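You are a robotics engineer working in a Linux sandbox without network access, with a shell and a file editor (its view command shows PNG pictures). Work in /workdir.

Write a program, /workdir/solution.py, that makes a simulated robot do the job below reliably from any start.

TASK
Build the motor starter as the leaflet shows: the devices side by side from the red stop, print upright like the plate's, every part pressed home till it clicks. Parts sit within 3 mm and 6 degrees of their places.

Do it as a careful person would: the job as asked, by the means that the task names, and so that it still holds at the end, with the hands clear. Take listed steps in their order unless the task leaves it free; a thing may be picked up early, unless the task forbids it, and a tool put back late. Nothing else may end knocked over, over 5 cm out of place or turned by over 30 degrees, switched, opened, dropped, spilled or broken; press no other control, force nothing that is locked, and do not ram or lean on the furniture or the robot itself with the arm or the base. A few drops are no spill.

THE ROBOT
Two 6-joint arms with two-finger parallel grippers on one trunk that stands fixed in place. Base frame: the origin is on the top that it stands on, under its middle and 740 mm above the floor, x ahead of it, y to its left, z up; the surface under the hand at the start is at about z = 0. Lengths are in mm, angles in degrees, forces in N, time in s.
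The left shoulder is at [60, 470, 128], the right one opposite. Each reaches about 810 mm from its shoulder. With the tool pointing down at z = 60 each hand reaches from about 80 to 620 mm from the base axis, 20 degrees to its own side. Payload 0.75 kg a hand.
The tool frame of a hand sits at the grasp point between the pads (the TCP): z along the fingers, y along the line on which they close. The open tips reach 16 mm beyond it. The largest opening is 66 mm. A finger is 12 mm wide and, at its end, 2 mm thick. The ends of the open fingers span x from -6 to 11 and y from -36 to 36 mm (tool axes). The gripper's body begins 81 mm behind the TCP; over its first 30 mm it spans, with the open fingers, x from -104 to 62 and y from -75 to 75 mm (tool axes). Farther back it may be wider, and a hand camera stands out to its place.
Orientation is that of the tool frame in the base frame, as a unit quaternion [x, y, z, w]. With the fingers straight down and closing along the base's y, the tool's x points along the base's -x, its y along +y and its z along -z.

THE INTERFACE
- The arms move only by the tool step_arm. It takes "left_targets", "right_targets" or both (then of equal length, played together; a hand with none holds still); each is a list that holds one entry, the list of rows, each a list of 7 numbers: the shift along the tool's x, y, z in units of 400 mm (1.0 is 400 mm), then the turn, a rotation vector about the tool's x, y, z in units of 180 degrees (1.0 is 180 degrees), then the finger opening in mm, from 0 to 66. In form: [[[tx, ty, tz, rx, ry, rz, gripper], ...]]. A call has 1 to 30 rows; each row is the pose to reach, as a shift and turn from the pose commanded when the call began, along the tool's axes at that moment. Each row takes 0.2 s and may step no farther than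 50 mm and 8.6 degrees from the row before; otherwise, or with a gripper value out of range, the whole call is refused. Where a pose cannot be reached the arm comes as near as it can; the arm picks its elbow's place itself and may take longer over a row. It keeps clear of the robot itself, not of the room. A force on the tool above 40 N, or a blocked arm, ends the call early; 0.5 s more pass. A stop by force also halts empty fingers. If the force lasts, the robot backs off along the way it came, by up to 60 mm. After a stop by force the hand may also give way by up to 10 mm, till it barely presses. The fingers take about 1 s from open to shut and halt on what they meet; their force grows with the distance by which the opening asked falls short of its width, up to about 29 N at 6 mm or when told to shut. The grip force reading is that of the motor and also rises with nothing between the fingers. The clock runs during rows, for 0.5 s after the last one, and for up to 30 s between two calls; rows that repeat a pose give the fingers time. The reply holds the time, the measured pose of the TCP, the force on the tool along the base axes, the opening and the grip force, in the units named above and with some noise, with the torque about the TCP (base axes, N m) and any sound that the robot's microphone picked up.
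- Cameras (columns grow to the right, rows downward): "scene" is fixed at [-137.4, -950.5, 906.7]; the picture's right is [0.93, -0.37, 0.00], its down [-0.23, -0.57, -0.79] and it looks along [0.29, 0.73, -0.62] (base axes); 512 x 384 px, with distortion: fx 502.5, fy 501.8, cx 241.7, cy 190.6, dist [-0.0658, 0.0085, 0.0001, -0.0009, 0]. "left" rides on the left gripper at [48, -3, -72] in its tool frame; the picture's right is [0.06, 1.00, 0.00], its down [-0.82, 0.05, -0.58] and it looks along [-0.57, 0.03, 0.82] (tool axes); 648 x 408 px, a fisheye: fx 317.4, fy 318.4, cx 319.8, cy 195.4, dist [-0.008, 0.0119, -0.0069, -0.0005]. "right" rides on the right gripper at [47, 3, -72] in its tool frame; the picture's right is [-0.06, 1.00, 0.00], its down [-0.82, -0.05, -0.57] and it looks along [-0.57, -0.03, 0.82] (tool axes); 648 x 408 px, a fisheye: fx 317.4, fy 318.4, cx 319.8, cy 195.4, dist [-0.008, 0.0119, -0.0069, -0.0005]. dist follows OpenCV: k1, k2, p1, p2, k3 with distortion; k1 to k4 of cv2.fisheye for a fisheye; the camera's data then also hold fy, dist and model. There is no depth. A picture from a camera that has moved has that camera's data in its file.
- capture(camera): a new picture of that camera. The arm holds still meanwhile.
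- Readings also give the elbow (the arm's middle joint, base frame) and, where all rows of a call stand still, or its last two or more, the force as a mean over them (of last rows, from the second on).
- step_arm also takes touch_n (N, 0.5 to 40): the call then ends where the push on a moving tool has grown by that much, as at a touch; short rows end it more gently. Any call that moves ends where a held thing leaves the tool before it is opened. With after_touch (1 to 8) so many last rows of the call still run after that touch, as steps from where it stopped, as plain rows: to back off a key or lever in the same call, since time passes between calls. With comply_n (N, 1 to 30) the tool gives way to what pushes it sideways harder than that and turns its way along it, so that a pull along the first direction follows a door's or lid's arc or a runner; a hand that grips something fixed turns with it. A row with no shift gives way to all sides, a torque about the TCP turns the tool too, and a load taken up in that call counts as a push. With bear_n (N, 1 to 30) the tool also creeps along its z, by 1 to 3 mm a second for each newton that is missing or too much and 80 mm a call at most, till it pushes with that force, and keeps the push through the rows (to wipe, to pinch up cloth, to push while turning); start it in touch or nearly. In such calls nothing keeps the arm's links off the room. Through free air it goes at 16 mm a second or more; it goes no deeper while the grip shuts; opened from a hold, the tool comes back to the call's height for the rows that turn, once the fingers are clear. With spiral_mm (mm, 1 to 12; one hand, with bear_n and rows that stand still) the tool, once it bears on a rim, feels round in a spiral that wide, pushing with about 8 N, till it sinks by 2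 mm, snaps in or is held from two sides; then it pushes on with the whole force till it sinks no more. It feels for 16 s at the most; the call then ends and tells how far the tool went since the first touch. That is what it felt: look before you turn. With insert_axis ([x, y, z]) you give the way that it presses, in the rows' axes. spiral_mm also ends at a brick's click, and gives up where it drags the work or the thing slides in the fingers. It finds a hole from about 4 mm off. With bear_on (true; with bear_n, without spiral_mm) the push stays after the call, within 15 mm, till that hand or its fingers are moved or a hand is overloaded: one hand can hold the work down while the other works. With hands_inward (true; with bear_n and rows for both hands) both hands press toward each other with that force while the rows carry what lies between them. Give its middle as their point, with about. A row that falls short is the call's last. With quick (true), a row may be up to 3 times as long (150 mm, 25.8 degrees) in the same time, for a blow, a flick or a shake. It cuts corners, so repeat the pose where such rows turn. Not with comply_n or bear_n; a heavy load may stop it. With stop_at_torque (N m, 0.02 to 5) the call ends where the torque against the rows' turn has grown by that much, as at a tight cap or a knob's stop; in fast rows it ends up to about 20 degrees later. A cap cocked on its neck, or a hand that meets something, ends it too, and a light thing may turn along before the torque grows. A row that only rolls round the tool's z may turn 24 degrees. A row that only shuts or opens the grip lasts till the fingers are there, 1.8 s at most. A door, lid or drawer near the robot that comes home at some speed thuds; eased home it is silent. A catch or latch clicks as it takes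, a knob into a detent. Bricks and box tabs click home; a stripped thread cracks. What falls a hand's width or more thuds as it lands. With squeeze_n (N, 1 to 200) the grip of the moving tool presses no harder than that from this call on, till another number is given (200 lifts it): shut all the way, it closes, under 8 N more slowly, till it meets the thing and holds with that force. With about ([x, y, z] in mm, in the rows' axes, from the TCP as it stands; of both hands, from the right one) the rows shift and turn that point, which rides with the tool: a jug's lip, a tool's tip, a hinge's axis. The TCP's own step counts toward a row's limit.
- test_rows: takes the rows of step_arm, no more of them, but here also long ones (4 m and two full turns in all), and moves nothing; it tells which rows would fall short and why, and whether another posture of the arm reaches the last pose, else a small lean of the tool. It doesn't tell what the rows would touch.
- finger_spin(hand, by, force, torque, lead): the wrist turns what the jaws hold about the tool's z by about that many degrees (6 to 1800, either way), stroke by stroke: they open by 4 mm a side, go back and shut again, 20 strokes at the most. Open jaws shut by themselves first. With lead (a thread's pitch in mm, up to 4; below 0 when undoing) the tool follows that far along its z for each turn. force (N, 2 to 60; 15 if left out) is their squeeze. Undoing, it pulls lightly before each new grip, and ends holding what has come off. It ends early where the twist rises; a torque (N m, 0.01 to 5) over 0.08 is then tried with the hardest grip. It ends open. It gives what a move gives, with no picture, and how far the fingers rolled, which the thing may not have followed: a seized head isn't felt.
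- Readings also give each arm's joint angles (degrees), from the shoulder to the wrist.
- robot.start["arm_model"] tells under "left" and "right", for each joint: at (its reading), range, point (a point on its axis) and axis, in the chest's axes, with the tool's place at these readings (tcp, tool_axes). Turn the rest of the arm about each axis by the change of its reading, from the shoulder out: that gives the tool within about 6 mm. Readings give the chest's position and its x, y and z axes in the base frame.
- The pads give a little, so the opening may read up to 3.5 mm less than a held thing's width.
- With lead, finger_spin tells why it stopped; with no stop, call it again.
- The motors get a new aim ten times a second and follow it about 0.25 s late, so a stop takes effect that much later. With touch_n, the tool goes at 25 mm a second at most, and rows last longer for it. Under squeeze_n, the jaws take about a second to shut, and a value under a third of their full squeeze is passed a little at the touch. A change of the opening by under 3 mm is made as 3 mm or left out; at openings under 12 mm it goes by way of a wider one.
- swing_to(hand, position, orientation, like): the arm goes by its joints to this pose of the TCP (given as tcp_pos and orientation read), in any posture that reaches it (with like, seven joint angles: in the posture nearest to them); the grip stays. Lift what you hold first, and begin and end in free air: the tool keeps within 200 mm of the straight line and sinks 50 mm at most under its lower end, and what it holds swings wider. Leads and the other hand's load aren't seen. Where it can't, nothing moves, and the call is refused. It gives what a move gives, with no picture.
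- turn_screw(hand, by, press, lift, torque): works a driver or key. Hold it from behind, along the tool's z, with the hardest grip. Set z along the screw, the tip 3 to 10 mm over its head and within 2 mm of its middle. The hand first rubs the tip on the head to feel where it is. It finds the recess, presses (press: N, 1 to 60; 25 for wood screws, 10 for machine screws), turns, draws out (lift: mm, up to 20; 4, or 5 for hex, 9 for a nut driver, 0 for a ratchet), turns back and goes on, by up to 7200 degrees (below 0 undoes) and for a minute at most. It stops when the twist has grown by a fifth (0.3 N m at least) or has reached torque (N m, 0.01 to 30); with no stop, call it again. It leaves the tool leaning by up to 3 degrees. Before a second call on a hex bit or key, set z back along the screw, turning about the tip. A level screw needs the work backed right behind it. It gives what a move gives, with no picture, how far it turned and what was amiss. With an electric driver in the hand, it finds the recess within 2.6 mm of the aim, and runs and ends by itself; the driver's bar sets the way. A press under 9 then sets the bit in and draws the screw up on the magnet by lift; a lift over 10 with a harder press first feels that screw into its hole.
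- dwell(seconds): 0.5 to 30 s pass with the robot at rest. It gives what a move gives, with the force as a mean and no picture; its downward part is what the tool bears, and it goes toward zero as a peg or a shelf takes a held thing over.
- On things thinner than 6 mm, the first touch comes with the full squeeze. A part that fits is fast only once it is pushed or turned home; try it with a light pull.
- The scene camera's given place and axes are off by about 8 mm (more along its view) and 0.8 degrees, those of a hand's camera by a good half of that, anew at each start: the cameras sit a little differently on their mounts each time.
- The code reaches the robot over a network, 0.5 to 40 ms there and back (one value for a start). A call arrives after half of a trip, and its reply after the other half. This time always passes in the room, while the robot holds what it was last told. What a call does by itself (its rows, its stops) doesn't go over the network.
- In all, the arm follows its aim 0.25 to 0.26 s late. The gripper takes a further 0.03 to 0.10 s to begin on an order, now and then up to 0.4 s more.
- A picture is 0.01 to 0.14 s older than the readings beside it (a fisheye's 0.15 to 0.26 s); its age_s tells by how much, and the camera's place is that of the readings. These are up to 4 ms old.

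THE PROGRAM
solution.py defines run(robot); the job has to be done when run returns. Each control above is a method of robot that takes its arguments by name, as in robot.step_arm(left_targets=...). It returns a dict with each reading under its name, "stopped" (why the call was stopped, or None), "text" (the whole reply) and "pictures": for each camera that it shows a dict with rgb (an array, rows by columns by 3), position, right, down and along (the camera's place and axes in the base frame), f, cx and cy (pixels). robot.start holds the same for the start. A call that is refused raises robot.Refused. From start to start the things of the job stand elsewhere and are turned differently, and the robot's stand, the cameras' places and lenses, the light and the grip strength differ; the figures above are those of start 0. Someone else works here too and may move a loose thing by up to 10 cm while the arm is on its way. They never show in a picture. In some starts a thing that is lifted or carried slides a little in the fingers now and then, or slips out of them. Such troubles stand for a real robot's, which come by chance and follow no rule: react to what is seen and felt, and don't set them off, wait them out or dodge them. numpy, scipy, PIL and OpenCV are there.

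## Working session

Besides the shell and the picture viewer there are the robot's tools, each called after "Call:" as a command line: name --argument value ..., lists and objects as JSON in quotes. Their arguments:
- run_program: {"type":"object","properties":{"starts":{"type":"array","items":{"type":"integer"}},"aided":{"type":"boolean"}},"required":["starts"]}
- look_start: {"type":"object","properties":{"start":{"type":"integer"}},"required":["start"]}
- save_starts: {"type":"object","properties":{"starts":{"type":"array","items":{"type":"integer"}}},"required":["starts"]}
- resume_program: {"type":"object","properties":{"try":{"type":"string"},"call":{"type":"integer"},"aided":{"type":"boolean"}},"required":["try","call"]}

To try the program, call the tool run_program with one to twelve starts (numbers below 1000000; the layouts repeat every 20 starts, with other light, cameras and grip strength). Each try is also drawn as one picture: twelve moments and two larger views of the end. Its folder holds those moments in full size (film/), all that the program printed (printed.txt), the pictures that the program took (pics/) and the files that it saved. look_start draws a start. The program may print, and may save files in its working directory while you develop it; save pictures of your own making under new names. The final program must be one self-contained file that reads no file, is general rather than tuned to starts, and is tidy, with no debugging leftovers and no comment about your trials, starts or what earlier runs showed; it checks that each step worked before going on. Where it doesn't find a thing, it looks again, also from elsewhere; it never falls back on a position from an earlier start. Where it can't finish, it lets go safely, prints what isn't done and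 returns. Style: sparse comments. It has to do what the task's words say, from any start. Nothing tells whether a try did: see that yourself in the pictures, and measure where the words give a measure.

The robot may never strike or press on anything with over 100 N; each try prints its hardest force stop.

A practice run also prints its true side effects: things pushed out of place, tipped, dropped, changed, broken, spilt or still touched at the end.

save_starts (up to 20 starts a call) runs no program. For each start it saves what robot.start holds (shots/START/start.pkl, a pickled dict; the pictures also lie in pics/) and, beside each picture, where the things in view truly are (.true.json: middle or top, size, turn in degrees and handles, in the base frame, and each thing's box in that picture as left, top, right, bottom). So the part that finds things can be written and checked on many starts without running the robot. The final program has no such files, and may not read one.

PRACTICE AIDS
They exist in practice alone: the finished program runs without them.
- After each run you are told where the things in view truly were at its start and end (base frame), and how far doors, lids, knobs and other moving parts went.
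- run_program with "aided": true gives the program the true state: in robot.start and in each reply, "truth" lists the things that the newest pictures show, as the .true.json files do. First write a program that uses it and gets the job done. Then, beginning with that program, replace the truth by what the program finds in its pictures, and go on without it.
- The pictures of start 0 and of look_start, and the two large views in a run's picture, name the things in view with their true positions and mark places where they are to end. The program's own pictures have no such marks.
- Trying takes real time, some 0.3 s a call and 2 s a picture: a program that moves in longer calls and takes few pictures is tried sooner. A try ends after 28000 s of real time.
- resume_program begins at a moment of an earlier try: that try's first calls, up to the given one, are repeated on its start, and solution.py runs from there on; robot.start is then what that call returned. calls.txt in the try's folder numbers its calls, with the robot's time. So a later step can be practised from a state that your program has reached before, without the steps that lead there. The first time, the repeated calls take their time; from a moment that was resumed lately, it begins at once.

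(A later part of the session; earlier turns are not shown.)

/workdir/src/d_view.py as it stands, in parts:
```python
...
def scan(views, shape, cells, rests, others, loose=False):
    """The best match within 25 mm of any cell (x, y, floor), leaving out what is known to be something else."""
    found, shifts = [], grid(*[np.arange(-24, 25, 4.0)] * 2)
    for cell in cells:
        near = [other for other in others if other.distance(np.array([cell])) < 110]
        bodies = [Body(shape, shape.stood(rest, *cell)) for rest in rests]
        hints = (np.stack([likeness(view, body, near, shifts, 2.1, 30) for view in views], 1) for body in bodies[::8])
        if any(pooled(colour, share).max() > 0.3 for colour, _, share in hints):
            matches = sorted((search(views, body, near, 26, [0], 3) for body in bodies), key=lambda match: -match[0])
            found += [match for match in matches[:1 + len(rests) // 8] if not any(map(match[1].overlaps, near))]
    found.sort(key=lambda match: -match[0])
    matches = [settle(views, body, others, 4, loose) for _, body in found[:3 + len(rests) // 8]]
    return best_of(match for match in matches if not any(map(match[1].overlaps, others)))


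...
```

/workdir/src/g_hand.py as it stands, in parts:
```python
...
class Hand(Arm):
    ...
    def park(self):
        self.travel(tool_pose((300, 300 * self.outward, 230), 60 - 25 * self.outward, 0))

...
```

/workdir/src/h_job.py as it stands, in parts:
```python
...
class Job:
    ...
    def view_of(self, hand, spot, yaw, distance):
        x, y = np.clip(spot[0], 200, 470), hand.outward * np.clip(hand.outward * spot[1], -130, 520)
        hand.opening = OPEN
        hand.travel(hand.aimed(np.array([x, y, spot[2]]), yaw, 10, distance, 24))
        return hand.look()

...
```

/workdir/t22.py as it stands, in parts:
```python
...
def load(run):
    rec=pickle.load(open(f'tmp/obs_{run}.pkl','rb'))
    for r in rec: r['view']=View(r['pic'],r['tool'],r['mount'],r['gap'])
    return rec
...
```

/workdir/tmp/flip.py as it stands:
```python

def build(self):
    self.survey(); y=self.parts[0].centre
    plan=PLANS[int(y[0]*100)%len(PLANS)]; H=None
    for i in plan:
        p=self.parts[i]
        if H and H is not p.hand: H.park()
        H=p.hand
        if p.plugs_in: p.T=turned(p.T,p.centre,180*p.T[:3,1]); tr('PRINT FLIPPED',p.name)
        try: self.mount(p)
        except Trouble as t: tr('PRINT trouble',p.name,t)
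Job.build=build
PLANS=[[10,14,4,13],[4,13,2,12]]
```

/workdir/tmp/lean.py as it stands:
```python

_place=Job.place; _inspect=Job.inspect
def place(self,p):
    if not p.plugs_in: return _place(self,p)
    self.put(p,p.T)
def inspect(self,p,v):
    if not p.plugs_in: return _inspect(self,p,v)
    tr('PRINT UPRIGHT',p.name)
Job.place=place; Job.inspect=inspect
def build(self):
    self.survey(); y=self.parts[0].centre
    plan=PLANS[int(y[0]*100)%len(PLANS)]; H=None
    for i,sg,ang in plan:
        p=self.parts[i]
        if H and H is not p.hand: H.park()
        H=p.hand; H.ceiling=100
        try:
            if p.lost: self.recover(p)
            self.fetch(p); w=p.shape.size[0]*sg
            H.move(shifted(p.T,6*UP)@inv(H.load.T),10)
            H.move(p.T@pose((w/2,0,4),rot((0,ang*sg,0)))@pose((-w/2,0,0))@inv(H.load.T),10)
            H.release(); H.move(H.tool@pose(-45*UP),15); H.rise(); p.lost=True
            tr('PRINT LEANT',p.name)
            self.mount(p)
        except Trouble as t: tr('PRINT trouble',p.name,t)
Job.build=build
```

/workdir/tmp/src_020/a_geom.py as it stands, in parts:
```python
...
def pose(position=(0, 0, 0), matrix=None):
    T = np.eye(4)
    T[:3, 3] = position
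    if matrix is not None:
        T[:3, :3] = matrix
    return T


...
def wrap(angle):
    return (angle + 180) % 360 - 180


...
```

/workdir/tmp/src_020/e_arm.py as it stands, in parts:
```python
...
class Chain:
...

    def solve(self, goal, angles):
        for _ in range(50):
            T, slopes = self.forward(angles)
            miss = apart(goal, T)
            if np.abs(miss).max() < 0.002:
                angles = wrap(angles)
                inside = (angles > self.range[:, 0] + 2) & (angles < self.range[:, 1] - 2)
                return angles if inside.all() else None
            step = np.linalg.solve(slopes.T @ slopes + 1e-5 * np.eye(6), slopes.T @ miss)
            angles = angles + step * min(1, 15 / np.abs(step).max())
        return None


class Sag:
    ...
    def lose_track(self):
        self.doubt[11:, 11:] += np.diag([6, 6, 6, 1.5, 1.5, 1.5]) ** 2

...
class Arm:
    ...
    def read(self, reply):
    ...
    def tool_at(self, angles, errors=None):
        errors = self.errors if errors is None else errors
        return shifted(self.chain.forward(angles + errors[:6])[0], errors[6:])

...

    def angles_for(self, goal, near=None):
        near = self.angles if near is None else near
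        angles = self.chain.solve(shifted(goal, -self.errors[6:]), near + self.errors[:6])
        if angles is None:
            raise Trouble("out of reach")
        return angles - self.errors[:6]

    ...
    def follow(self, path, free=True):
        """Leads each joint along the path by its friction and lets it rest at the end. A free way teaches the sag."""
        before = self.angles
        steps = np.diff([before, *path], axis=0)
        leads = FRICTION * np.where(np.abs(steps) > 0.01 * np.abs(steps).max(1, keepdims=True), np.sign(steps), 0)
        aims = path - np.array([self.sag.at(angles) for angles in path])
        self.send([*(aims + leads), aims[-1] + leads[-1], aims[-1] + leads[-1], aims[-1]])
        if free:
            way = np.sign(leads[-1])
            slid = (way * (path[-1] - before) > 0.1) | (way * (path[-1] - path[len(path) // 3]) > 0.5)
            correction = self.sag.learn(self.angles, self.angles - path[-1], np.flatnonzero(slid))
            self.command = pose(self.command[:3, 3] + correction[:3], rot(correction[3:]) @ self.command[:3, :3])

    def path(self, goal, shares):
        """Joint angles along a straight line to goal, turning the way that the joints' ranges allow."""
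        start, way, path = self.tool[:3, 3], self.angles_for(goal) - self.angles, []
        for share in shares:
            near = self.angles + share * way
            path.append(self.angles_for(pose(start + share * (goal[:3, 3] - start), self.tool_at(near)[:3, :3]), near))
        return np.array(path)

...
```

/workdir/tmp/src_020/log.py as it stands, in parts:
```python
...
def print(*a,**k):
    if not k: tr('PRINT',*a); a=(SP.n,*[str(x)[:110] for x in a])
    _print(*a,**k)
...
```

```bash
cd /workdir && for s in 11 12 13; do echo == $s; sed -n '/FLIPPED/,$p' runs/025_start$s/trace.txt | grep -vE ' obs | bear ' | cut -c1-165 | sed 's/  */ /g' | head -$((s==13?30:42)); done
```

```text
== 11
50 PRINT FLIPPED marker
53 TAKE marker [ 0. 8.6 1.6 39. -39. 83.7]
57 seen marker 0.50 [ 377.8 -379.4 20.9] [125.6 128.9 -0. ] ([383.0, -383.0, 19.0], -90.0, 0)
59 seen marker 0.53 [ 381.6 -379.4 22.9] [-130.2 -124.2 -0. ] ([383.0, -383.0, 19.0], -90.0, 0)
61 PUT marker [ 391.1 -410.4 22. 84.7 -36. -36. ]
75 TAKE marker [ 0. 7.2 19.7 104.1 -104.1 37.9]
78 PRINT marker: it isn't where it was
79 FIND marker [ 383.1 -418.1 22. ]
83 match 100 0.72 (array([ 384.6, -414.8, 22.4]), array([ 42.5, 100.2, 100.3])) ([384.0, -418.0, 22.0], 134.0, 90)
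87 match 0 0.74 (array([ 385. , -414.4, 22.9]), array([ 42.3, 100.4, 100.2])) ([384.0, -418.0, 22.0], 134.0, 90)
87 seen marker 0.74 [ 385. -414.4 22.9] [ 42.4 100.3 100.3] ([384.0, -418.0, 22.0], 134.0, 90)
90 TAKE marker [ 0. 7.2 19.7 104.1 -104.1 37.9]
94 seen marker 0.61 [ 379.7 -420.8 24.2] [44.8 98.2 98.2] ([384.0, -418.0, 22.0], 134.0, 90)
96 seen marker 0.33 [ 378. -421.5 25. ] [ 41.8 100.8 100.8] ([384.0, -418.0, 22.0], 134.0, 90)
99 PUT marker [ 342.8 -343.4 8. 0. -0. -135.8]
110 FIND marker [ 342.8 -343.4 19.1]
114 match 100 0.12 (array([ 432.6, -419.8, 11.6]), array([ 33.5, 1.4, -172.4])) ([343.0, -345.0, 19.0], -136.0, 0)
118 match 150 0.11 (array([ 439.1, -347.4, 11.7]), array([-32.3, 3.2, 166.2])) ([343.0, -345.0, 19.0], -136.0, 0)
122 match 200 0.26 (array([ 490.5, -125.7, 11.7]), array([-64.6, 5. , 159.3])) ([343.0, -345.0, 19.0], -136.0, 0)
126 match 0 0.16 (array([ 490.6, -104.9, 16.6]), array([ 31.2, 1.6, -173.8])) ([343.0, -345.0, 19.0], -136.0, 0)
130 match 200 0.57 (array([ 344.4, -340.7, 21.6]), array([ 19.6, 8.8, -134.6])) ([343.0, -345.0, 19.0], -136.0, 0)
134 match 0 0.00 None ([343.0, -345.0, 19.0], -136.0, 0)
134 PRINT marker: not found
134 FIND marker [ 342.8 -343.4 19.1]
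138 match 100 0.12 (array([ 436.9, -421.7, 11.7]), array([-28.8, 7.7, 147.6])) ([343.0, -345.0, 19.0], -136.0, 0)
142 match 150 0.11 (array([ 437.1, -405.7, 11.7]), array([ 30.6, 5.3, -157.7])) ([343.0, -345.0, 19.0], -136.0, 0)
146 match 200 0.29 (array([503.1, -90.8, 11.4]), array([ 67.5, 0.4, -166.1])) ([343.0, -345.0, 19.0], -136.0, 0)
150 match 0 0.17 (array([485.2, -81.9, 11.5]), array([ 33.2, 0.7, -174.8])) ([343.0, -345.0, 19.0], -136.0, 0)
154 match 200 0.66 (array([ 344.6, -339.8, 20.4]), array([ 20.2, 8. , -134.5])) ([343.0, -345.0, 19.0], -136.0, 0)
158 match 0 0.00 None ([343.0, -345.0, 19.0], -136.0, 0)
158 PRINT marker: not found
158 FIND marker [ 342.8 -343.4 19.1]
162 match 100 0.11 (array([ 436.5, -420.1, 11.7]), array([-29.5, 6.9, 151.1])) ([343.0, -345.0, 19.0], -136.0, 0)
166 match 150 0.09 (array([ 439.2, -368.9, 11.7]), array([-30.1, 6. , 154.9])) ([343.0, -345.0, 19.0], -136.0, 0)
170 match 200 0.26 (array([503.6, -99.6, 11.5]), array([-66. , 2.9, 162.5])) ([343.0, -345.0, 19.0], -136.0, 0)
174 match 0 0.15 (array([484.8, -81.9, 11.7]), array([ 32.8, 0.6, -174.8])) ([343.0, -345.0, 19.0], -136.0, 0)
178 match 200 0.67 (array([ 345. , -340.8, 21.5]), array([ 19.9, 8.4, -134.4])) ([343.0, -345.0, 19.0], -136.0, 0)
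182 match 0 0.00 None ([343.0, -345.0, 19.0], -136.0, 0)
182 PRINT marker: not found
182 FIND marker [ 342.8 -343.4 19.1]
186 match 100 0.17 (array([ 436.3, -385.8, 11.7]), array([-31.2, 4.4, 161.3])) ([343.0, -345.0, 19.0], -136.0, 0)
190 match 0 0.12 (array([ 440. , -391.9, 11. ]), array([ -0.1, -0. , 159.4])) ([343.0, -345.0, 19.0], -136.0, 0)
== 12
50 PRINT FLIPPED marker
53 TAKE marker [ 0. 8.6 1.6 39. -39. 83.7]
57 seen marker 0.45 [ 383.5 -364. 20. ] [-123.4 -131.1 0. ] ([395.0, -364.0, 19.0], -87.0, 0)
59 seen marker 0.39 [ 383.3 -364.5 21. ] [-125. -129.6 0. ] ([395.0, -364.0, 19.0], -87.0, 0)
61 PUT marker [ 395.2 -395.3 22. 85.3 -33.7 -33.7]
75 TAKE marker [ 0. 7.2 19.7 104.1 -104.1 37.9]
79 PRINT marker: it isn't where it was
80 FIND marker [ 387.6 -403.4 22. ]
84 match 100 0.74 (array([ 386.8, -401.3, 22.3]), array([ 40. , 102.5, 102.9])) ([398.0, -402.0, 22.0], 137.0, 90)
88 match 0 0.72 (array([ 387.2, -401.8, 22.4]), array([ 40.2, 102.5, 102.5])) ([398.0, -402.0, 22.0], 137.0, 90)
88 seen marker 0.72 [ 387.2 -401.8 22.4] [ 39.9 102.4 102.4] ([398.0, -402.0, 22.0], 137.0, 90)
91 TAKE marker [ 0. 7.2 19.7 104.1 -104.1 37.9]
95 seen marker 0.59 [ 386.6 -405.9 23.2] [ 40.5 101.9 101.9] ([398.0, -402.0, 22.0], 137.0, 90)
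97 seen marker 0.41 [ 386.3 -405.1 23.6] [ 40.3 102.1 102.1] ([398.0, -402.0, 22.0], 137.0, 90)
101 PUT marker [ 344.2 -330.4 8. 0. 0. -132.6]
112 FIND marker [ 344.2 -330.4 19.1]
116 match 100 0.79 (array([ 345.9, -326.9, 21.4]), array([ 15.8, 10.8, -130.8])) ([355.0, -330.0, 19.0], -133.0, 0)
120 match 0 0.00 None ([355.0, -330.0, 19.0], -133.0, 0)
124 match 150 0.26 (array([ 214.4, -365. , 17.7]), array([-11.1, 11.6, 89.3])) ([355.0, -330.0, 19.0], -133.0, 0)
128 match 0 0.00 None ([355.0, -330.0, 19.0], -133.0, 0)
132 match 200 0.45 (array([206.4, -11.1, 23.1]), array([ -0.3, 0. , 177.2])) ([355.0, -330.0, 19.0], -133.0, 0)
133 >> None stopped in row 7 (right hand): the force on the tool passed its limit at 46 N (the readings are from after the stop) (hand on the other arm); the comm
134 >> None stopped in row 5 (right hand): the force on the tool passed its limit at 40 N (the readings are from after the stop) (hand on the other arm); the comm
135 >> None stopped in row 4 (right hand): the force on the tool passed its limit at 42 N (the readings are from after the stop) (hand on the other arm); the comm
136 >> None stopped in row 10 (right hand): the force on the tool passed its limit at 49 N (the readings are from after the stop) (hand on the other arm); the com
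140 match 200 0.63 (array([ 346.3, -327.2, 20.1]), array([ 18. , 5.5, -132.5])) ([355.0, -330.0, 19.0], -133.0, 0)
144 match 0 0.00 None ([355.0, -330.0, 19.0], -133.0, 0)
144 PRINT marker: not found
144 FIND marker [ 344.2 -330.4 19.1]
148 match 100 0.77 (array([ 349.7, -330.3, 18.5]), array([ 16.1, -1.4, -132.3])) ([355.0, -330.0, 19.0], -133.0, 0)
152 match 0 0.84 (array([ 346.8, -330.5, 20.7]), array([ 9.2, -0.7, -133.4])) ([355.0, -330.0, 19.0], -133.0, 0)
152 seen marker 0.84 [ 346.8 -330.5 20.7] [ 9.2 -0.7 -133.4] ([355.0, -330.0, 19.0], -133.0, 0)
153 TAKE marker std
155 seen marker 0.89 [ 345.5 -330.2 21.1] [ 8.8 -0.6 -133.8] ([355.0, -330.0, 19.0], -133.0, 0)
157 seen marker 0.94 [ 344.8 -330.5 21. ] [ 8. -0.2 -133.8] ([355.0, -330.0, 19.0], -133.0, 0)
184 PRINT marker: it doesn't click
195 >> snap None
199 DONE marker [ 0.4 0. 0. -0.6 -1.2 -0.4] 0.65 nominal y -138.5 ([270.0, -138.0, 57.0], -91.0, 0) t 518.9
201 TAKE relay socket std
203 PRINT relay socket: row 1 steps farther than a row can; nothing moved
203 FIND relay socket [370.5 319.9 26.7]
204 PRINT relay socket: row 1 steps farther than a row can; nothing moved
== 13
55 PRINT FLIPPED relay
58 TAKE relay [ 0. 8.6 9.8 39. -39. 83.7]
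61 seen relay 0.68 [ 373.4 -271.1 26.6] [-119.4 -134.7 -0. ] ([373.0, -276.0, 25.0], -85.0, 0)
63 seen relay 0.69 [ 372.9 -270.8 26.6] [-119.9 -134.3 -0. ] ([373.0, -276.0, 25.0], -85.0, 0)
66 PUT relay [ 375.8 -264.8 22. 6. -124.4 -124.4]
82 TAKE relay [ 0. 7.2 25.6 104.1 -104.1 37.9]
85 seen relay 0.48 [ 372.2 -247.1 23.4] [ 6.5 -124.2 -124.2] ([373.0, -252.0, 22.0], 5.0, 90)
87 seen relay 0.42 [ 372.7 -246.9 23.4] [ 6.3 -124.3 -124.3] ([373.0, -252.0, 22.0], 5.0, 90)
90 PUT relay [ 375.3 -283.8 8. -0. -0. -84.4]
101 FIND relay [ 375.3 -283.8 25. ]
105 match 100 0.47 (array([ 376.1, -284.1, 26.8]), array([ 0. , -0.2, 95.2])) ([376.0, -289.0, 25.0], 94.0, 180)
109 match 0 0.91 (array([ 376.8, -284.5, 27.7]), array([ 132. , -121.9, 0.1])) ([376.0, -289.0, 25.0], 94.0, 180)
109 seen relay 0.91 [ 376.8 -284.5 27.7] [122.1 132.3 -0. ] ([376.0, -289.0, 25.0], 94.0, 180)
112 TAKE relay [ 0. 8.6 9.8 39. -39. 83.7]
114 PRINT relay: out of reach
114 FIND relay [ 376.8 -284.5 27.7]
114 PRINT relay: not found
114 FIND relay [ 376.8 -284.5 27.7]
114 PRINT relay: not found
114 FIND relay [ 376.8 -284.5 27.7]
114 PRINT relay: not found
114 FIND relay [ 376.8 -284.5 27.7]
114 PRINT relay: not found
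114 FIND relay [ 376.8 -284.5 27.7]
114 PRINT relay: not found
114 FIND relay [ 376.8 -284.5 27.7]
114 PRINT relay: not found
114 FIND relay [ 376.8 -284.5 27.7]
114 PRINT relay: not found
114 PRINT trouble relay the relay can't be fitted
```

```bash
cd /workdir && python3 - <<'E'
import pickle,numpy as np
st,log=pickle.load(open('runs/025_start12/log.pkl','rb'))
for i in (130,131,132,133,134,135,136,199,200,201):
    k,kw,r=log[i]; print(i+1,k,list(kw)[:1],r.get('left_tcp_pos'),r.get('left_joint angles'))
print(log[132][2]['stopped'])
st,log=pickle.load(open('runs/024_start10/log.pkl','rb'))
for i in (65,66,67,68,85,86,87,88,89):
    k,kw,r=log[i]; print(i+1,k,list(kw)[:1],r.get('left_tcp_pos'),r.get('left_joint angles'),r.get('stopped') and r['stopped'][:250])
E
```

```text
131 step_arm ['right_targets'] [187.5, 33.6, 202.7] [73.1, 21.2, 0.0, 65.8, 1.3, 95.6, 71.8]
132 capture ['camera'] None None
133 step_arm ['right_targets'] [216.2, 54.1, 193.2] [69.3, 21.6, 0.0, 67.1, 0.3, 97.4, 71.6]
134 step_arm ['right_targets'] [215.9, 66.3, 188.4] [68.9, 21.5, 0.0, 68.4, -0.1, 99.5, 71.5]
135 step_arm ['right_targets'] [225.2, 80.1, 186.4] [67.3, 21.5, 0.0, 69.2, -0.5, 101.4, 71.5]
136 step_arm ['right_targets'] [262.3, 109.9, 183.9] [61.8, 21.5, 0.0, 70.2, -2.3, 103.6, 72.6]
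137 step_arm ['right_targets'] [261.3, 109.2, 183.8] [61.9, 21.5, 0.0, 70.1, -2.2, 103.5, 72.7]
200 step_arm ['right_targets'] [261.1, 109.0, 184.5] [61.9, 21.4, 0.0, 70.1, -2.2, 103.4, 72.9]
201 test_rows ['left_targets'] None None
202 step_arm ['left_targets'] [357.8, 427.6, 171.8] [15.1, -3.9, 0.0, 106.6, -10.6, 87.1, 127.4]
stopped in row 7 (right hand): the force on the tool passed its limit at 46 N (the readings are from after the stop) (hand on the other arm); the commanded pose is now the measured one
66 step_arm ['right_targets'] [288.9, 302.4, 230.1] [35.2, -12.8, 0.0, 103.6, 1.5, 91.5, 72.5] None
67 step_arm ['right_targets'] [288.9, 302.3, 230.1] [35.2, -12.8, 0.0, 103.6, 1.5, 91.5, 72.5] stopped in row 15 (right hand): the held thing left the tool; the commanded pose is now the measured one
68 step_arm ['right_targets'] [288.9, 302.3, 230.1] [35.2, -12.8, 0.0, 103.6, 1.5, 91.5, 72.5] None
69 step_arm ['right_targets'] [288.9, 302.3, 230.1] [35.2, -12.8, 0.0, 103.6, 1.5, 91.5, 72.5] None
86 step_arm ['right_targets'] [288.8, 302.2, 230.2] [35.2, -12.8, 0.0, 103.6, 1.5, 91.5, 72.6] None
87 step_arm ['right_targets'] [288.8, 302.2, 230.2] [35.2, -12.8, 0.0, 103.6, 1.5, 91.5, 72.6] stopped in row 1 (right hand): the force on the tool passed its limit at 49 N (the readings are from after the stop); the commanded pose is now the measured one
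88 step_arm ['right_targets'] [288.8, 302.2, 230.2] [35.2, -12.8, 0.0, 103.6, 1.5, 91.5, 72.6] None
89 step_arm ['right_targets'] [288.8, 302.2, 230.2] [35.2, -12.8, 0.0, 103.6, 1.5, 91.5, 72.6] None
90 step_arm ['right_targets'] [288.8, 302.2, 230.2] [35.2, -12.8, 0.0, 103.6, 1.5, 91.5, 72.6] None
```

```bash
cd /workdir && python3 - <<'E'
def sub(f,a,b):
    s=open(f).read(); assert s.count(a)==1,(f,a,s.count(a)); open(f,'w').write(s.replace(a,b))
sub('src/d_view.py','bodies[::8]','bodies[::3]')
sub('src/e_arm.py','''    def solve(self, goal, angles):
''','''    def solve(self, goal, angles, slack=0):
        """Angles for goal, near the given ones; a joint may be held back by slack degrees at the end of its range."""
''')
sub('src/e_arm.py','''                angles = wrap(angles)
                inside = (angles > self.range[:, 0] + 2) & (angles < self.range[:, 1] - 2)
                return angles if inside.all() else None
''','''                inside = np.clip(wrap(angles), self.range[:, 0] + 2, self.range[:, 1] - 2)
                return inside if np.abs(wrap(angles) - inside).max() <= slack else None
''')
sub('src/e_arm.py','''    def angles_for(self, goal, near=None):
''','''    def angles_for(self, goal, near=None, slack=0):
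''')
sub('src/e_arm.py','near + self.errors[:6])\n        if angles is None','near + self.errors[:6], slack)\n        if angles is None')
sub('src/e_arm.py','''            path.append(self.angles_for(pose(start + share * (goal[:3, 3] - start), self.tool_at(near)[:3, :3]), near))
''','''            T = pose(start + share * (goal[:3, 3] - start), self.tool_at(near)[:3, :3])
            path.append(self.angles_for(T, near, 8))
''')
sub('src/e_arm.py','''        if free:
''','''        if np.abs(self.angles - path[-1]).max() > 5:
            self.sag.lose_track()
        if free:
''')
sub('src/g_hand.py','(300, 300 * self.outward, 230)','(300, 350 * self.outward, 230)')
sub('src/h_job.py','-130, 520)','-100, 520)')
E
python3 - <<'E'
s=open('/workdir/tmp/flip.py').read().replace("H=None","H=self.hands['left']"); open('/workdir/tmp/flip.py','w').write(s)
s=open('/workdir/tmp/lean.py').read().replace("H=None","H=self.hands['left']"); open('/workdir/tmp/lean.py','w').write(s)
E
sed -n '/FLIPPED relay/,/DONE relay/p' runs/025_start9/trace.txt | grep -E 'PRINT|TAKE|PUT|match 0' | cut -c1-150 | sed 's/  */ /g'; sed -n '/TAKE contactor/,/DONE cont/p' runs/025_start9/trace.txt | cut -c1-170 | sed 's/  */ /g' | head -40
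```

```text
52 PRINT FLIPPED relay
55 TAKE relay [ 0. 0. 5.8 0. 0. 90. ]
62 PUT relay [ 356.3 -403. 42. -179.8 -8.1 0. ]
75 TAKE relay [ 0. 8.6 9.8 39. -39. 83.7]
83 PUT relay [ 397. -276.9 22. 89.9 4. 4. ]
96 TAKE relay [ 0. 7.2 25.6 104.1 -104.1 37.9]
104 PUT relay [ 398.6 -293.9 8. 0. 0. -84.9]
123 match 0 0.93 (array([ 401.3, -294.5, 26.6]), array([-135.5, 118.5, -0. ])) ([403.0, -298.0, 25.0], 96.0, 180)
126 TAKE relay [ 0. 0. 5.8 0. 0. 90. ]
135 PUT relay [ 356.3 -403. 42. 179.6 12. -0. ]
148 TAKE relay [ 0. 8.6 9.8 39. -39. 83.7]
156 PUT relay [ 396.3 -277. 22. 89.9 6. 6. ]
169 TAKE relay [ 0. 7.2 25.6 104.1 -104.1 37.9]
176 PUT relay [ 398.6 -293.9 8. -0. 0. -82.4]
195 match 0 0.91 (array([ 401.1, -294.2, 26.5]), array([-0.1, 0.1, 97.3])) ([402.0, -298.0, 25.0], 96.0, 0)
195 PRINT relay: it can't be got into the right grip
203 match 0 0.92 (array([ 399.8, -294.4, 26.6]), array([ 0.7, -0.5, 98.2])) ([402.0, -298.0, 25.0], 96.0, 0)
204 TAKE relay std
232 TAKE contactor std
234 seen contactor 0.56 [214.8 199.9 44.3] [ 0. 0. -84.] ([223.0, 201.0, 42.0], -83.0, 0)
236 seen contactor 0.51 [215.6 198.7 44.2] [ -0. 0. -83.9] ([223.0, 201.0, 42.0], -83.0, 0)
243 obs [-2. 2.6 90.2 -0.5 0.3 0.1] held [ 1.9 -0.4 -0.2 -0.5 -0.4 0.1] 0.49 plate [ 2.3 -0.7 1.2 -0. 0. -0. ] 0.63 ([272.0, 3.0, 135.0], -90.0, 0)
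245 obs [-0.9 0.8 15.2 0.2 -0.3 0.1] held [ 1.9 -0.5 -0.5 -0.8 -0.4 0.1] 0.47 plate [-0.1 0.5 0.9 -0.3 0.3 -0.1] 0.60 ([271.0, 2.0, 62.0], -90.0, 1)
247 obs [ 1.6 -0.9 12.7 -0.2 -0.4 -0.1] held [ 1.9 -0.5 -0.6 -0.8 -0.5 0.1] 0.48 plate [-0.5 -0.1 1.1 -0.3 0.4 -0.1] 0.56 ([269.0, 0.0, 60.0], -90.0, 0)
253 bear 6.0 [261.3 4.6 16.6] [0.22, -0.01, -0.18]
254 obs [-4.7 -0.3 2.4 -0.4 1. 0.1] held [ 1.9 -0.6 -0.7 -1. -0.5 0.1] 0.47 plate [ 0.7 -0.2 -1. -0.3 0.3 0. ] 0.61 ([270.0, 5.0, 49.0], -90.0, 1)
255 bear -0.0 [261.3 6.6 16.7] [-1.4, 2.89, -3.77]
257 obs [1.4 0.7 8.2 0.1 0.1 0.1] held [ 1.9 -0.5 -0.6 -0.8 -0.5 0.1] 0.47 plate [-1.4 -0.3 0. -0.4 0.5 0.1] 0.60 ([270.0, 1.0, 55.0], -90.0, 1)
261 bear 6.0 [261. 4.8 16.4] [0.31, -1.09, -0.2]
262 obs [-4.8 -0.5 2.4 -0.2 1.3 0.1] held [ 1.9 -0.5 -0.6 -0.9 -0.5 0.1] 0.47 plate [ 1.4 0.3 -0.1 -0.4 0.3 -0. ] 0.62 ([269.0, 5.0, 49.0], -90.0, 1)
263 bear -0.0 [261.4 5.5 16.2] [1.91, -4.61, -2.62]
265 obs [ 0.5 -0.3 9.9 -0. -0.1 -0.1] held [ 1.9 -0.5 -0.5 -0.7 -0.5 0.1] 0.47 plate [-2.2 0.3 -1.1 -0.3 0.5 0.1] 0.60 ([269.0, 3.0, 55.0], -90.0, 0)
271 bear 6.0 [261.2 3.9 17.6] [0.79, -0.74, -0.61]
272 obs [-3.6 -0.4 3.5 -0. 0.4 0.3] held [ 1.9 -0.5 -0.5 -0.7 -0.4 0.1] 0.46 plate [ 1.9 -0.3 1.2 -0.3 0.3 -0. ] 0.64 ([269.0, 4.0, 50.0], -90.0, 1)
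273 bear -0.0 [261.6 4.6 16.5] [2.66, -5.98, -3.12]
273 PRINT contactor: it doesn't click
277 obs [ 1.9 -0.1 89.2 -0.2 0.4 0.3] held [ 1.9 -0.4 -0.2 -0.6 -0.4 0.1] 0.49 plate [-2.6 -1. -0.6 -0. 0.1 -0.3] 0.66 ([268.0, 1.0, 135.0], -90.0, 0)
279 obs [-2. -1.6 14.8 0.2 -0.4 -0.3] held [ 1.8 -0.5 -0.4 -0.7 -0.4 0.1] 0.46 plate [ 2.1 0.6 0.8 -0.3 0.3 0.3] 0.58 ([268.0, 4.0, 62.0], -90.0, 1)
281 obs [-0.8 2. 13. 0.1 -0.2 0.2] held [ 1.8 -0.5 -0.5 -0.8 -0.4 0.1] 0.46 plate [ 0.3 0.9 -0.4 -0.2 0.3 -0. ] 0.61 ([272.0, 2.0, 60.0], -90.0, 1)
284 bear 6.0 [261.8 -0.2 15.7] [-1.71, 3.04, 4.02]
285 obs [ 0.4 0. 1.7 -0.4 0.1 0.1] held [ 1.9 -0.5 -0.4 -0.7 -0.4 0.1] 0.46 plate [ 0.4 -0.2 0.3 -0.4 0.3 0. ] 0.65 ([270.0, 1.0, 48.0], -90.0, 0)
286 bear 12.0 [261.8 -0.3 15.6] [-1.51, 3.6, 11.27]
287 bear 18.0 [261.5 -0.5 15.4] [1.01, -1.8, 17.96]
288 >> snap None
288 bear 24.0 [261.3 -0.4 14.6] [2.34, -5.24, 25.17]
289 bear -0.0 [261.8 -0.5 14.8] [3.22, -6.55, 1.45]
292 DONE contactor [ 0.2 -0.1 1.2 -0.5 0.1 0.1] 0.55 nominal y 1.0 ([270.0, 1.0, 47.0], -90.0, 0) t 585.2
```

```bash
cd /workdir && sed -i 's/^PLANS=.*/PLANS=[[10,14,4,13]]/' tmp/flip.py; ./mk.sh src/[a-h]_*.py src/log.py tmp/flip.py
```

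```text
(no output)
```

Call:
run_program --starts '[11,12,13,14]' --aided true

```text
start 11: the program ran to its end; ended at 674 s after 328 calls; force stops 0; side effects: none; picture: runs/026_start11/film.png
truly, at the start (base frame, mm): circuit breaker middle [228.0, 336.0, 44.0], turned -88.0 degrees; fuse holder middle [226.0, 261.0, 43.0], turned -95.0 degrees; rail contactor middle [225.0, 190.0, 42.0], turned -89.0 degrees; blue timer middle [358.0, 345.0, 42.0], turned -93.0 degrees; relay socket middle [357.0, 283.0, 27.0], turned -86.0 degrees; grey terminal middle [223.0, -257.0, 31.0], turned -91.0 degrees; grey terminal middle [220.0, -309.0, 31.0], turned -98.0 degrees; grey terminal middle [216.0, -360.0, 31.0], turned -92.0 degrees; blue terminal middle [212.0, -414.0, 31.0], turned -96.0 degrees; earth terminal middle [308.0, -263.0, 31.0], turned -89.0 degrees; end stop middle [304.0, -317.0, 27.0], turned -91.0 degrees; fuse carrier middle [300.0, -377.0, 19.0], turned -90.0 degrees; auxiliary block middle [355.0, 201.0, 20.0], turned -87.0 degrees; orange relay middle [389.0, -298.0, 25.0], turned -90.0 degrees; yellow marker middle [383.0, -383.0, 19.0], turned -90.0 degrees; mounting plate middle [270.0, -25.0, 24.0], turned -90.0 degrees
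truly, at the end (base frame, mm): circuit breaker middle [228.0, 336.0, 44.0], turned -88.0 degrees; fuse holder middle [226.0, 261.0, 43.0], turned -95.0 degrees; rail contactor middle [225.0, 190.0, 42.0], turned -89.0 degrees; blue timer middle [358.0, 345.0, 42.0], turned -93.0 degrees; relay socket middle [270.0, -53.0, 32.0], turned -90.0 degrees; grey terminal middle [223.0, -257.0, 31.0], turned -91.0 degrees; grey terminal middle [220.0, -309.0, 31.0], turned -98.0 degrees; grey terminal middle [216.0, -360.0, 31.0], turned -92.0 degrees; blue terminal middle [212.0, -414.0, 31.0], turned -96.0 degrees; earth terminal middle [308.0, -263.0, 31.0], turned -89.0 degrees; end stop middle [270.0, -138.0, 32.0], turned -90.0 degrees; fuse carrier middle [271.0, -318.0, 19.0], turned -94.0 degrees; auxiliary block middle [355.0, 201.0, 20.0], turned -87.0 degrees; orange relay middle [270.0, -53.0, 63.0], turned 90.0 degrees; yellow marker middle [270.0, -138.0, 57.0], turned -90.0 degrees; terminal kit board middle [297.0, -342.0, 4.0], turned -94.0 degrees
83 marker: it isn't where it was
328 Not done: circuit breaker, fuse holder, contactor, timer, grey terminal, grey terminal, grey terminal, blue te
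calls 328 t 674.3 cpu 64

start 12: the program ran to its end; ended at 662 s after 324 calls; force stops 0; side effects: none; picture: runs/026_start12/film.png
truly, at the start (base frame, mm): circuit breaker middle [224.0, 362.0, 44.0], turned -82.0 degrees; fuse holder middle [230.0, 287.0, 43.0], turned -89.0 degrees; rail contactor middle [236.0, 216.0, 42.0], turned -83.0 degrees; blue timer middle [353.0, 384.0, 42.0], turned -87.0 degrees; relay socket middle [358.0, 322.0, 27.0], turned -80.0 degrees; grey terminal middle [230.0, -245.0, 31.0], turned -88.0 degrees; grey terminal middle [229.0, -297.0, 31.0], turned -95.0 degrees; grey terminal middle [227.0, -349.0, 31.0], turned -89.0 degrees; blue terminal middle [226.0, -403.0, 31.0], turned -93.0 degrees; earth terminal middle [315.0, -247.0, 31.0], turned -86.0 degrees; end stop middle [314.0, -302.0, 27.0], turned -88.0 degrees; fuse carrier middle [312.0, -362.0, 19.0], turned -87.0 degrees; auxiliary block middle [364.0, 241.0, 20.0], turned -81.0 degrees; orange relay middle [397.0, -279.0, 25.0], turned -87.0 degrees; yellow marker middle [395.0, -364.0, 19.0], turned -87.0 degrees; mounting plate middle [270.0, -25.0, 24.0], turned -90.0 degrees
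truly, at the end (base frame, mm): circuit breaker middle [224.0, 362.0, 44.0], turned -82.0 degrees; fuse holder middle [230.0, 287.0, 43.0], turned -89.0 degrees; rail contactor middle [236.0, 216.0, 42.0], turned -83.0 degrees; blue timer middle [353.0, 384.0, 42.0], turned -87.0 degrees; relay socket middle [270.0, -55.0, 32.0], turned -90.0 degrees; grey terminal middle [230.0, -245.0, 31.0], turned -88.0 degrees; grey terminal middle [229.0, -297.0, 31.0], turned -95.0 degrees; grey terminal middle [228.0, -349.0, 31.0], turned -89.0 degrees; blue terminal middle [226.0, -403.0, 31.0], turned -93.0 degrees; earth terminal middle [315.0, -247.0, 31.0], turned -86.0 degrees; end stop middle [270.0, -138.0, 32.0], turned -90.0 degrees; fuse carrier middle [312.0, -362.0, 19.0], turned -87.0 degrees; auxiliary block middle [364.0, 241.0, 20.0], turned -81.0 degrees; orange relay middle [270.0, -55.0, 63.0], turned 90.0 degrees; yellow marker middle [270.0, -138.0, 57.0], turned -91.0 degrees; terminal kit board middle [308.0, -327.0, 4.0], turned -91.0 degrees
80 marker: it isn't where it was
324 Not done: circuit breaker, fuse holder, contactor, timer, grey terminal, grey terminal, grey terminal, blue te
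calls 324 t 662.3 cpu 66

start 13: the program ran to its end; ended at 669 s after 328 calls; force stops 0; side effects: none; picture: runs/026_start13/film.png
truly, at the start (base frame, mm): circuit breaker middle [214.0, 363.0, 44.0], turned -84.0 degrees; fuse holder middle [218.0, 288.0, 43.0], turned -91.0 degrees; rail contactor middle [222.0, 217.0, 42.0], turned -85.0 degrees; blue timer middle [343.0, 383.0, 42.0], turned -89.0 degrees; relay socket middle [346.0, 321.0, 27.0], turned -82.0 degrees; grey terminal middle [204.0, -249.0, 31.0], turned -86.0 degrees; grey terminal middle [205.0, -301.0, 31.0], turned -93.0 degrees; grey terminal middle [206.0, -353.0, 31.0], turned -87.0 degrees; blue terminal middle [207.0, -407.0, 31.0], turned -91.0 degrees; earth terminal middle [289.0, -247.0, 31.0], turned -84.0 degrees; end stop middle [290.0, -302.0, 27.0], turned -86.0 degrees; fuse carrier middle [291.0, -362.0, 19.0], turned -85.0 degrees; auxiliary block middle [351.0, 239.0, 20.0], turned -83.0 degrees; orange relay middle [373.0, -276.0, 25.0], turned -85.0 degrees; yellow marker middle [374.0, -361.0, 19.0], turned -85.0 degrees; mounting plate middle [270.0, -25.0, 24.0], turned -90.0 degrees
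truly, at the end (base frame, mm): circuit breaker middle [214.0, 363.0, 44.0], turned -84.0 degrees; fuse holder middle [218.0, 288.0, 43.0], turned -91.0 degrees; rail contactor middle [222.0, 217.0, 42.0], turned -85.0 degrees; blue timer middle [343.0, 383.0, 42.0], turned -89.0 degrees; relay socket middle [270.0, -54.0, 32.0], turned -90.0 degrees; grey terminal middle [204.0, -249.0, 31.0], turned -86.0 degrees; grey terminal middle [205.0, -301.0, 31.0], turned -93.0 degrees; grey terminal middle [206.0, -353.0, 31.0], turned -87.0 degrees; blue terminal middle [207.0, -407.0, 31.0], turned -91.0 degrees; earth terminal middle [289.0, -247.0, 31.0], turned -84.0 degrees; end stop middle [270.0, -138.0, 32.0], turned -90.0 degrees; fuse carrier middle [291.0, -362.0, 19.0], turned -85.0 degrees; auxiliary block middle [351.0, 239.0, 20.0], turned -83.0 degrees; orange relay middle [270.0, -54.0, 63.0], turned 90.0 degrees; yellow marker middle [270.0, -138.0, 57.0], turned -90.0 degrees; switchgear kit board middle [286.0, 297.0, 4.0], turned -87.0 degrees
83 marker: it isn't where it was
328 Not done: circuit breaker, fuse holder, contactor, timer, grey terminal, grey terminal, grey terminal, blue te
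calls 328 t 668.7 cpu 62

start 14: the program ran to its end; ended at 701 s after 338 calls; force stops 0; side effects: none; picture: runs/026_start14/film.png
truly, at the start (base frame, mm): circuit breaker middle [239.0, 363.0, 44.0], turned -83.0 degrees; fuse holder middle [245.0, 289.0, 43.0], turned -90.0 degrees; rail contactor middle [250.0, 218.0, 42.0], turned -84.0 degrees; blue timer middle [368.0, 385.0, 42.0], turned -88.0 degrees; relay socket middle [372.0, 323.0, 27.0], turned -81.0 degrees; grey terminal middle [228.0, -247.0, 31.0], turned -92.0 degrees; grey terminal middle [224.0, -299.0, 31.0], turned -99.0 degrees; grey terminal middle [219.0, -351.0, 31.0], turned -93.0 degrees; blue terminal middle [214.0, -405.0, 31.0], turned -97.0 degrees; earth terminal middle [313.0, -255.0, 31.0], turned -90.0 degrees; end stop middle [308.0, -309.0, 27.0], turned -92.0 degrees; fuse carrier middle [303.0, -369.0, 19.0], turned -91.0 degrees; auxiliary block middle [379.0, 241.0, 20.0], turned -82.0 degrees; orange relay middle [393.0, -292.0, 25.0], turned -91.0 degrees; yellow marker middle [386.0, -376.0, 19.0], turned -91.0 degrees; mounting plate middle [270.0, -25.0, 24.0], turned -90.0 degrees
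truly, at the end (base frame, mm): circuit breaker middle [239.0, 363.0, 44.0], turned -83.0 degrees; fuse holder middle [245.0, 289.0, 43.0], turned -90.0 degrees; rail contactor middle [250.0, 218.0, 42.0], turned -84.0 degrees; blue timer middle [368.0, 385.0, 42.0], turned -88.0 degrees; relay socket middle [270.0, -56.0, 32.0], turned -90.0 degrees; grey terminal middle [228.0, -247.0, 31.0], turned -92.0 degrees; grey terminal middle [224.0, -299.0, 31.0], turned -99.0 degrees; grey terminal middle [219.0, -351.0, 31.0], turned -93.0 degrees; blue terminal middle [214.0, -405.0, 31.0], turned -97.0 degrees; earth terminal middle [313.0, -255.0, 31.0], turned -90.0 degrees; end stop middle [270.0, -138.0, 32.0], turned -89.0 degrees; fuse carrier middle [303.0, -369.0, 19.0], turned -91.0 degrees; auxiliary block middle [379.0, 241.0, 20.0], turned -82.0 degrees; orange relay middle [270.0, -56.0, 63.0], turned 90.0 degrees; yellow marker middle [270.0, -138.0, 57.0], turned -90.0 degrees; terminal kit board middle [301.0, -334.0, 4.0], turned -95.0 degrees
83 marker: it isn't where it was
98 marker: it isn't where it was
338 Not done: circuit breaker, fuse holder, contactor, timer, grey terminal, grey terminal, grey terminal, blue te
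calls 338 t 701.4 cpu 81
```

```bash
cd /workdir && ./mk.sh src/[a-h]_*.py && awk 'length>120' solution.py; wc solution.py; cat src/f_calib.py; python3 -m pyflakes solution.py 2>&1 | head; sed -n '/def fetch/,/^    # ---- fitting/p;/def mount/,/def build/p' src/h_job.py; rm -rf tmp/src_027; cp -r src tmp/src_027; cp solution.py tmp/solution_027.py
```

```text
 1371  8108 66645 solution.py


# ---------------------------------------------------------------- calibration

def mount_from_fingers(views):
    """Where the camera sits on the hand, from the outline of the open fingers against the brightest background."""
    view = views[0]
    bright = np.minimum(np.max([v.rgb.max(2) for v in views], 0), 110).astype(np.float32)
    points, across = [], []
    for start, end, first, last, outward in FINGER_EDGES:
        for side in (-1, 1):
            shares = np.linspace(first, last, 6 if start[2] == end[2] else 14)[:, None]
            line = (np.add(start, shares * np.subtract(end, start)) + (0, view.gap / 2, 0)) * (1, side, 1)
            along = np.gradient(view.lens_map(apply(inv(view.mount), line)), axis=0)
            points.append(line)
            across.append(along[:, ::-1] * (-1, 1) / norm(along, axis=1)[:, None] * side * outward)
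    points, across = np.concatenate(points), np.concatenate(across)
    best = np.zeros(3)
    for reach, count, blur in ((13, 19, 3.0), (2, 9, 1.5), (0.6, 9, 1.0)):
        shifts = best + grid(*[np.linspace(-reach, reach, count)] * 3)
        pixels = view.lens_map(apply(inv(view.mount), points - shifts[:, None]))
        image = cv2.GaussianBlur(bright, (0, 0), blur)
        step = view.sample(image, pixels + blur * across) - view.sample(image, pixels - blur * across)
        best = shifts[step.mean(1).argmax()]
    return shifted(view.mount, best)


def calibrate(arm, sightings):
    """Fits the joints' offsets to sightings (name, joint angles, tool pose, Fit) of things that lie flat and still."""
    names = sorted({sighting[0] for sighting in sightings})
    seen = {name: fit.move @ fit.pivot for name, _, _, fit in sightings}
    weights = [np.linalg.cholesky(inv(inv(fit.information) + np.diag([0.7, 0.7, 0.7, 0.15, 0.15, 0.15]) ** 2)).T
               for *_, fit in sightings]

    def places(values):
        return {name: flat(x, y, 0, yaw) for name, (x, y, yaw) in zip(names, values[9:].reshape(-1, 3))}

    def misses(values):
        place = places(values)
        rows = [weight @ as_six(inv(fit.move @ fit.pivot) @ tool @ inv(arm.tool_at(angles, values[:9])) @ place[name])
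                for (name, angles, tool, fit), weight in zip(sightings, weights)]
        return np.r_[np.concatenate(rows), values[:9] / (1, 1.5, 1.5, 4, 4, 5, 3, 3, 3)]

    start = np.concatenate([arm.errors] + [[*seen[name][:2, 3], yaw_of(seen[name])] for name in names])
    result = least_squares(misses, start, loss="soft_l1", f_scale=2)
    arm.errors = result.x[:9]
    return places(result.x)
python3.13: No module named pyflakes
    def fetch(self, part):
        """Takes the part by its grip for the rail; if need be, first stands it up or moves it where there is room."""
        for _ in range(6):
            T, others, wanted = part.T, self.others(part), part.next_grip(part.T)
            plain = [part.grip_from(T, side, tilt) for tilt in (0, 25, -25) for side in part.sides(T)]
            rooms = {grip: min(grip.room(T, others), 10) for grip in [wanted, *plain]}
            rooms[wanted] += 10 if rooms[wanted] > 1.5 else 0.5
            ranked = sorted(rooms, key=rooms.get, reverse=True)
            grip = next((grip for grip in ranked if self.reachable(part, T, grip)), None)
            if grip is None:
                raise Trouble("no grip is in reach")
            if grip is part.grip:
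                return self.take(part, grip)
            matrix = rot(lean_of(T)) @ T[:3, :3] @ rot(90 * grip.T[:3, 1] * (grip is wanted))
            place = self.free_place(part, grip, rot(lean_of(matrix)) @ matrix)
            self.take(part, grip)
            self.put(part, place)
            if grip is wanted and place[2, 2] > 0.7:  # its foot and its top show only now
                part.tipped = True
                self.find(part)
        raise Trouble("it can't be got into the right grip")

    # ---- fitting
    def mount(self, part):
        hand = part.hand
        hand.ceiling = 14 + max(86, *(body.skin[:, 2].max() for body in self.others(part)))
        for part.tries in range(8):
            try:
                if part.tries:
                    self.back_off(part)
                if part.checks:
                    return self.inspect(part, self.view_of(hand, part.centre, 55 + 15 * part.checks, 150))
                if hand.load and part.held_askew():
                    self.set_aside(part)
                if hand.load and part.tries % 2 == 0:
                    self.set_aside(part)
                    if part.tipped and part.shape.plain:  # it may have been stood on its head
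                        part.T = turned(part.T, part.centre, 180 * part.T[:3, 1])
                if not hand.load:
                    if part.lost:
                        self.recover(part)
                    self.fetch(part)
                self.place(part)
                return self.inspect(part, hand.look())
            except self.troubles as trouble:
                print(f"{part.name}: {trouble}")
        raise Trouble(f"the {part.name} can't be fitted")

    def build(self):
```

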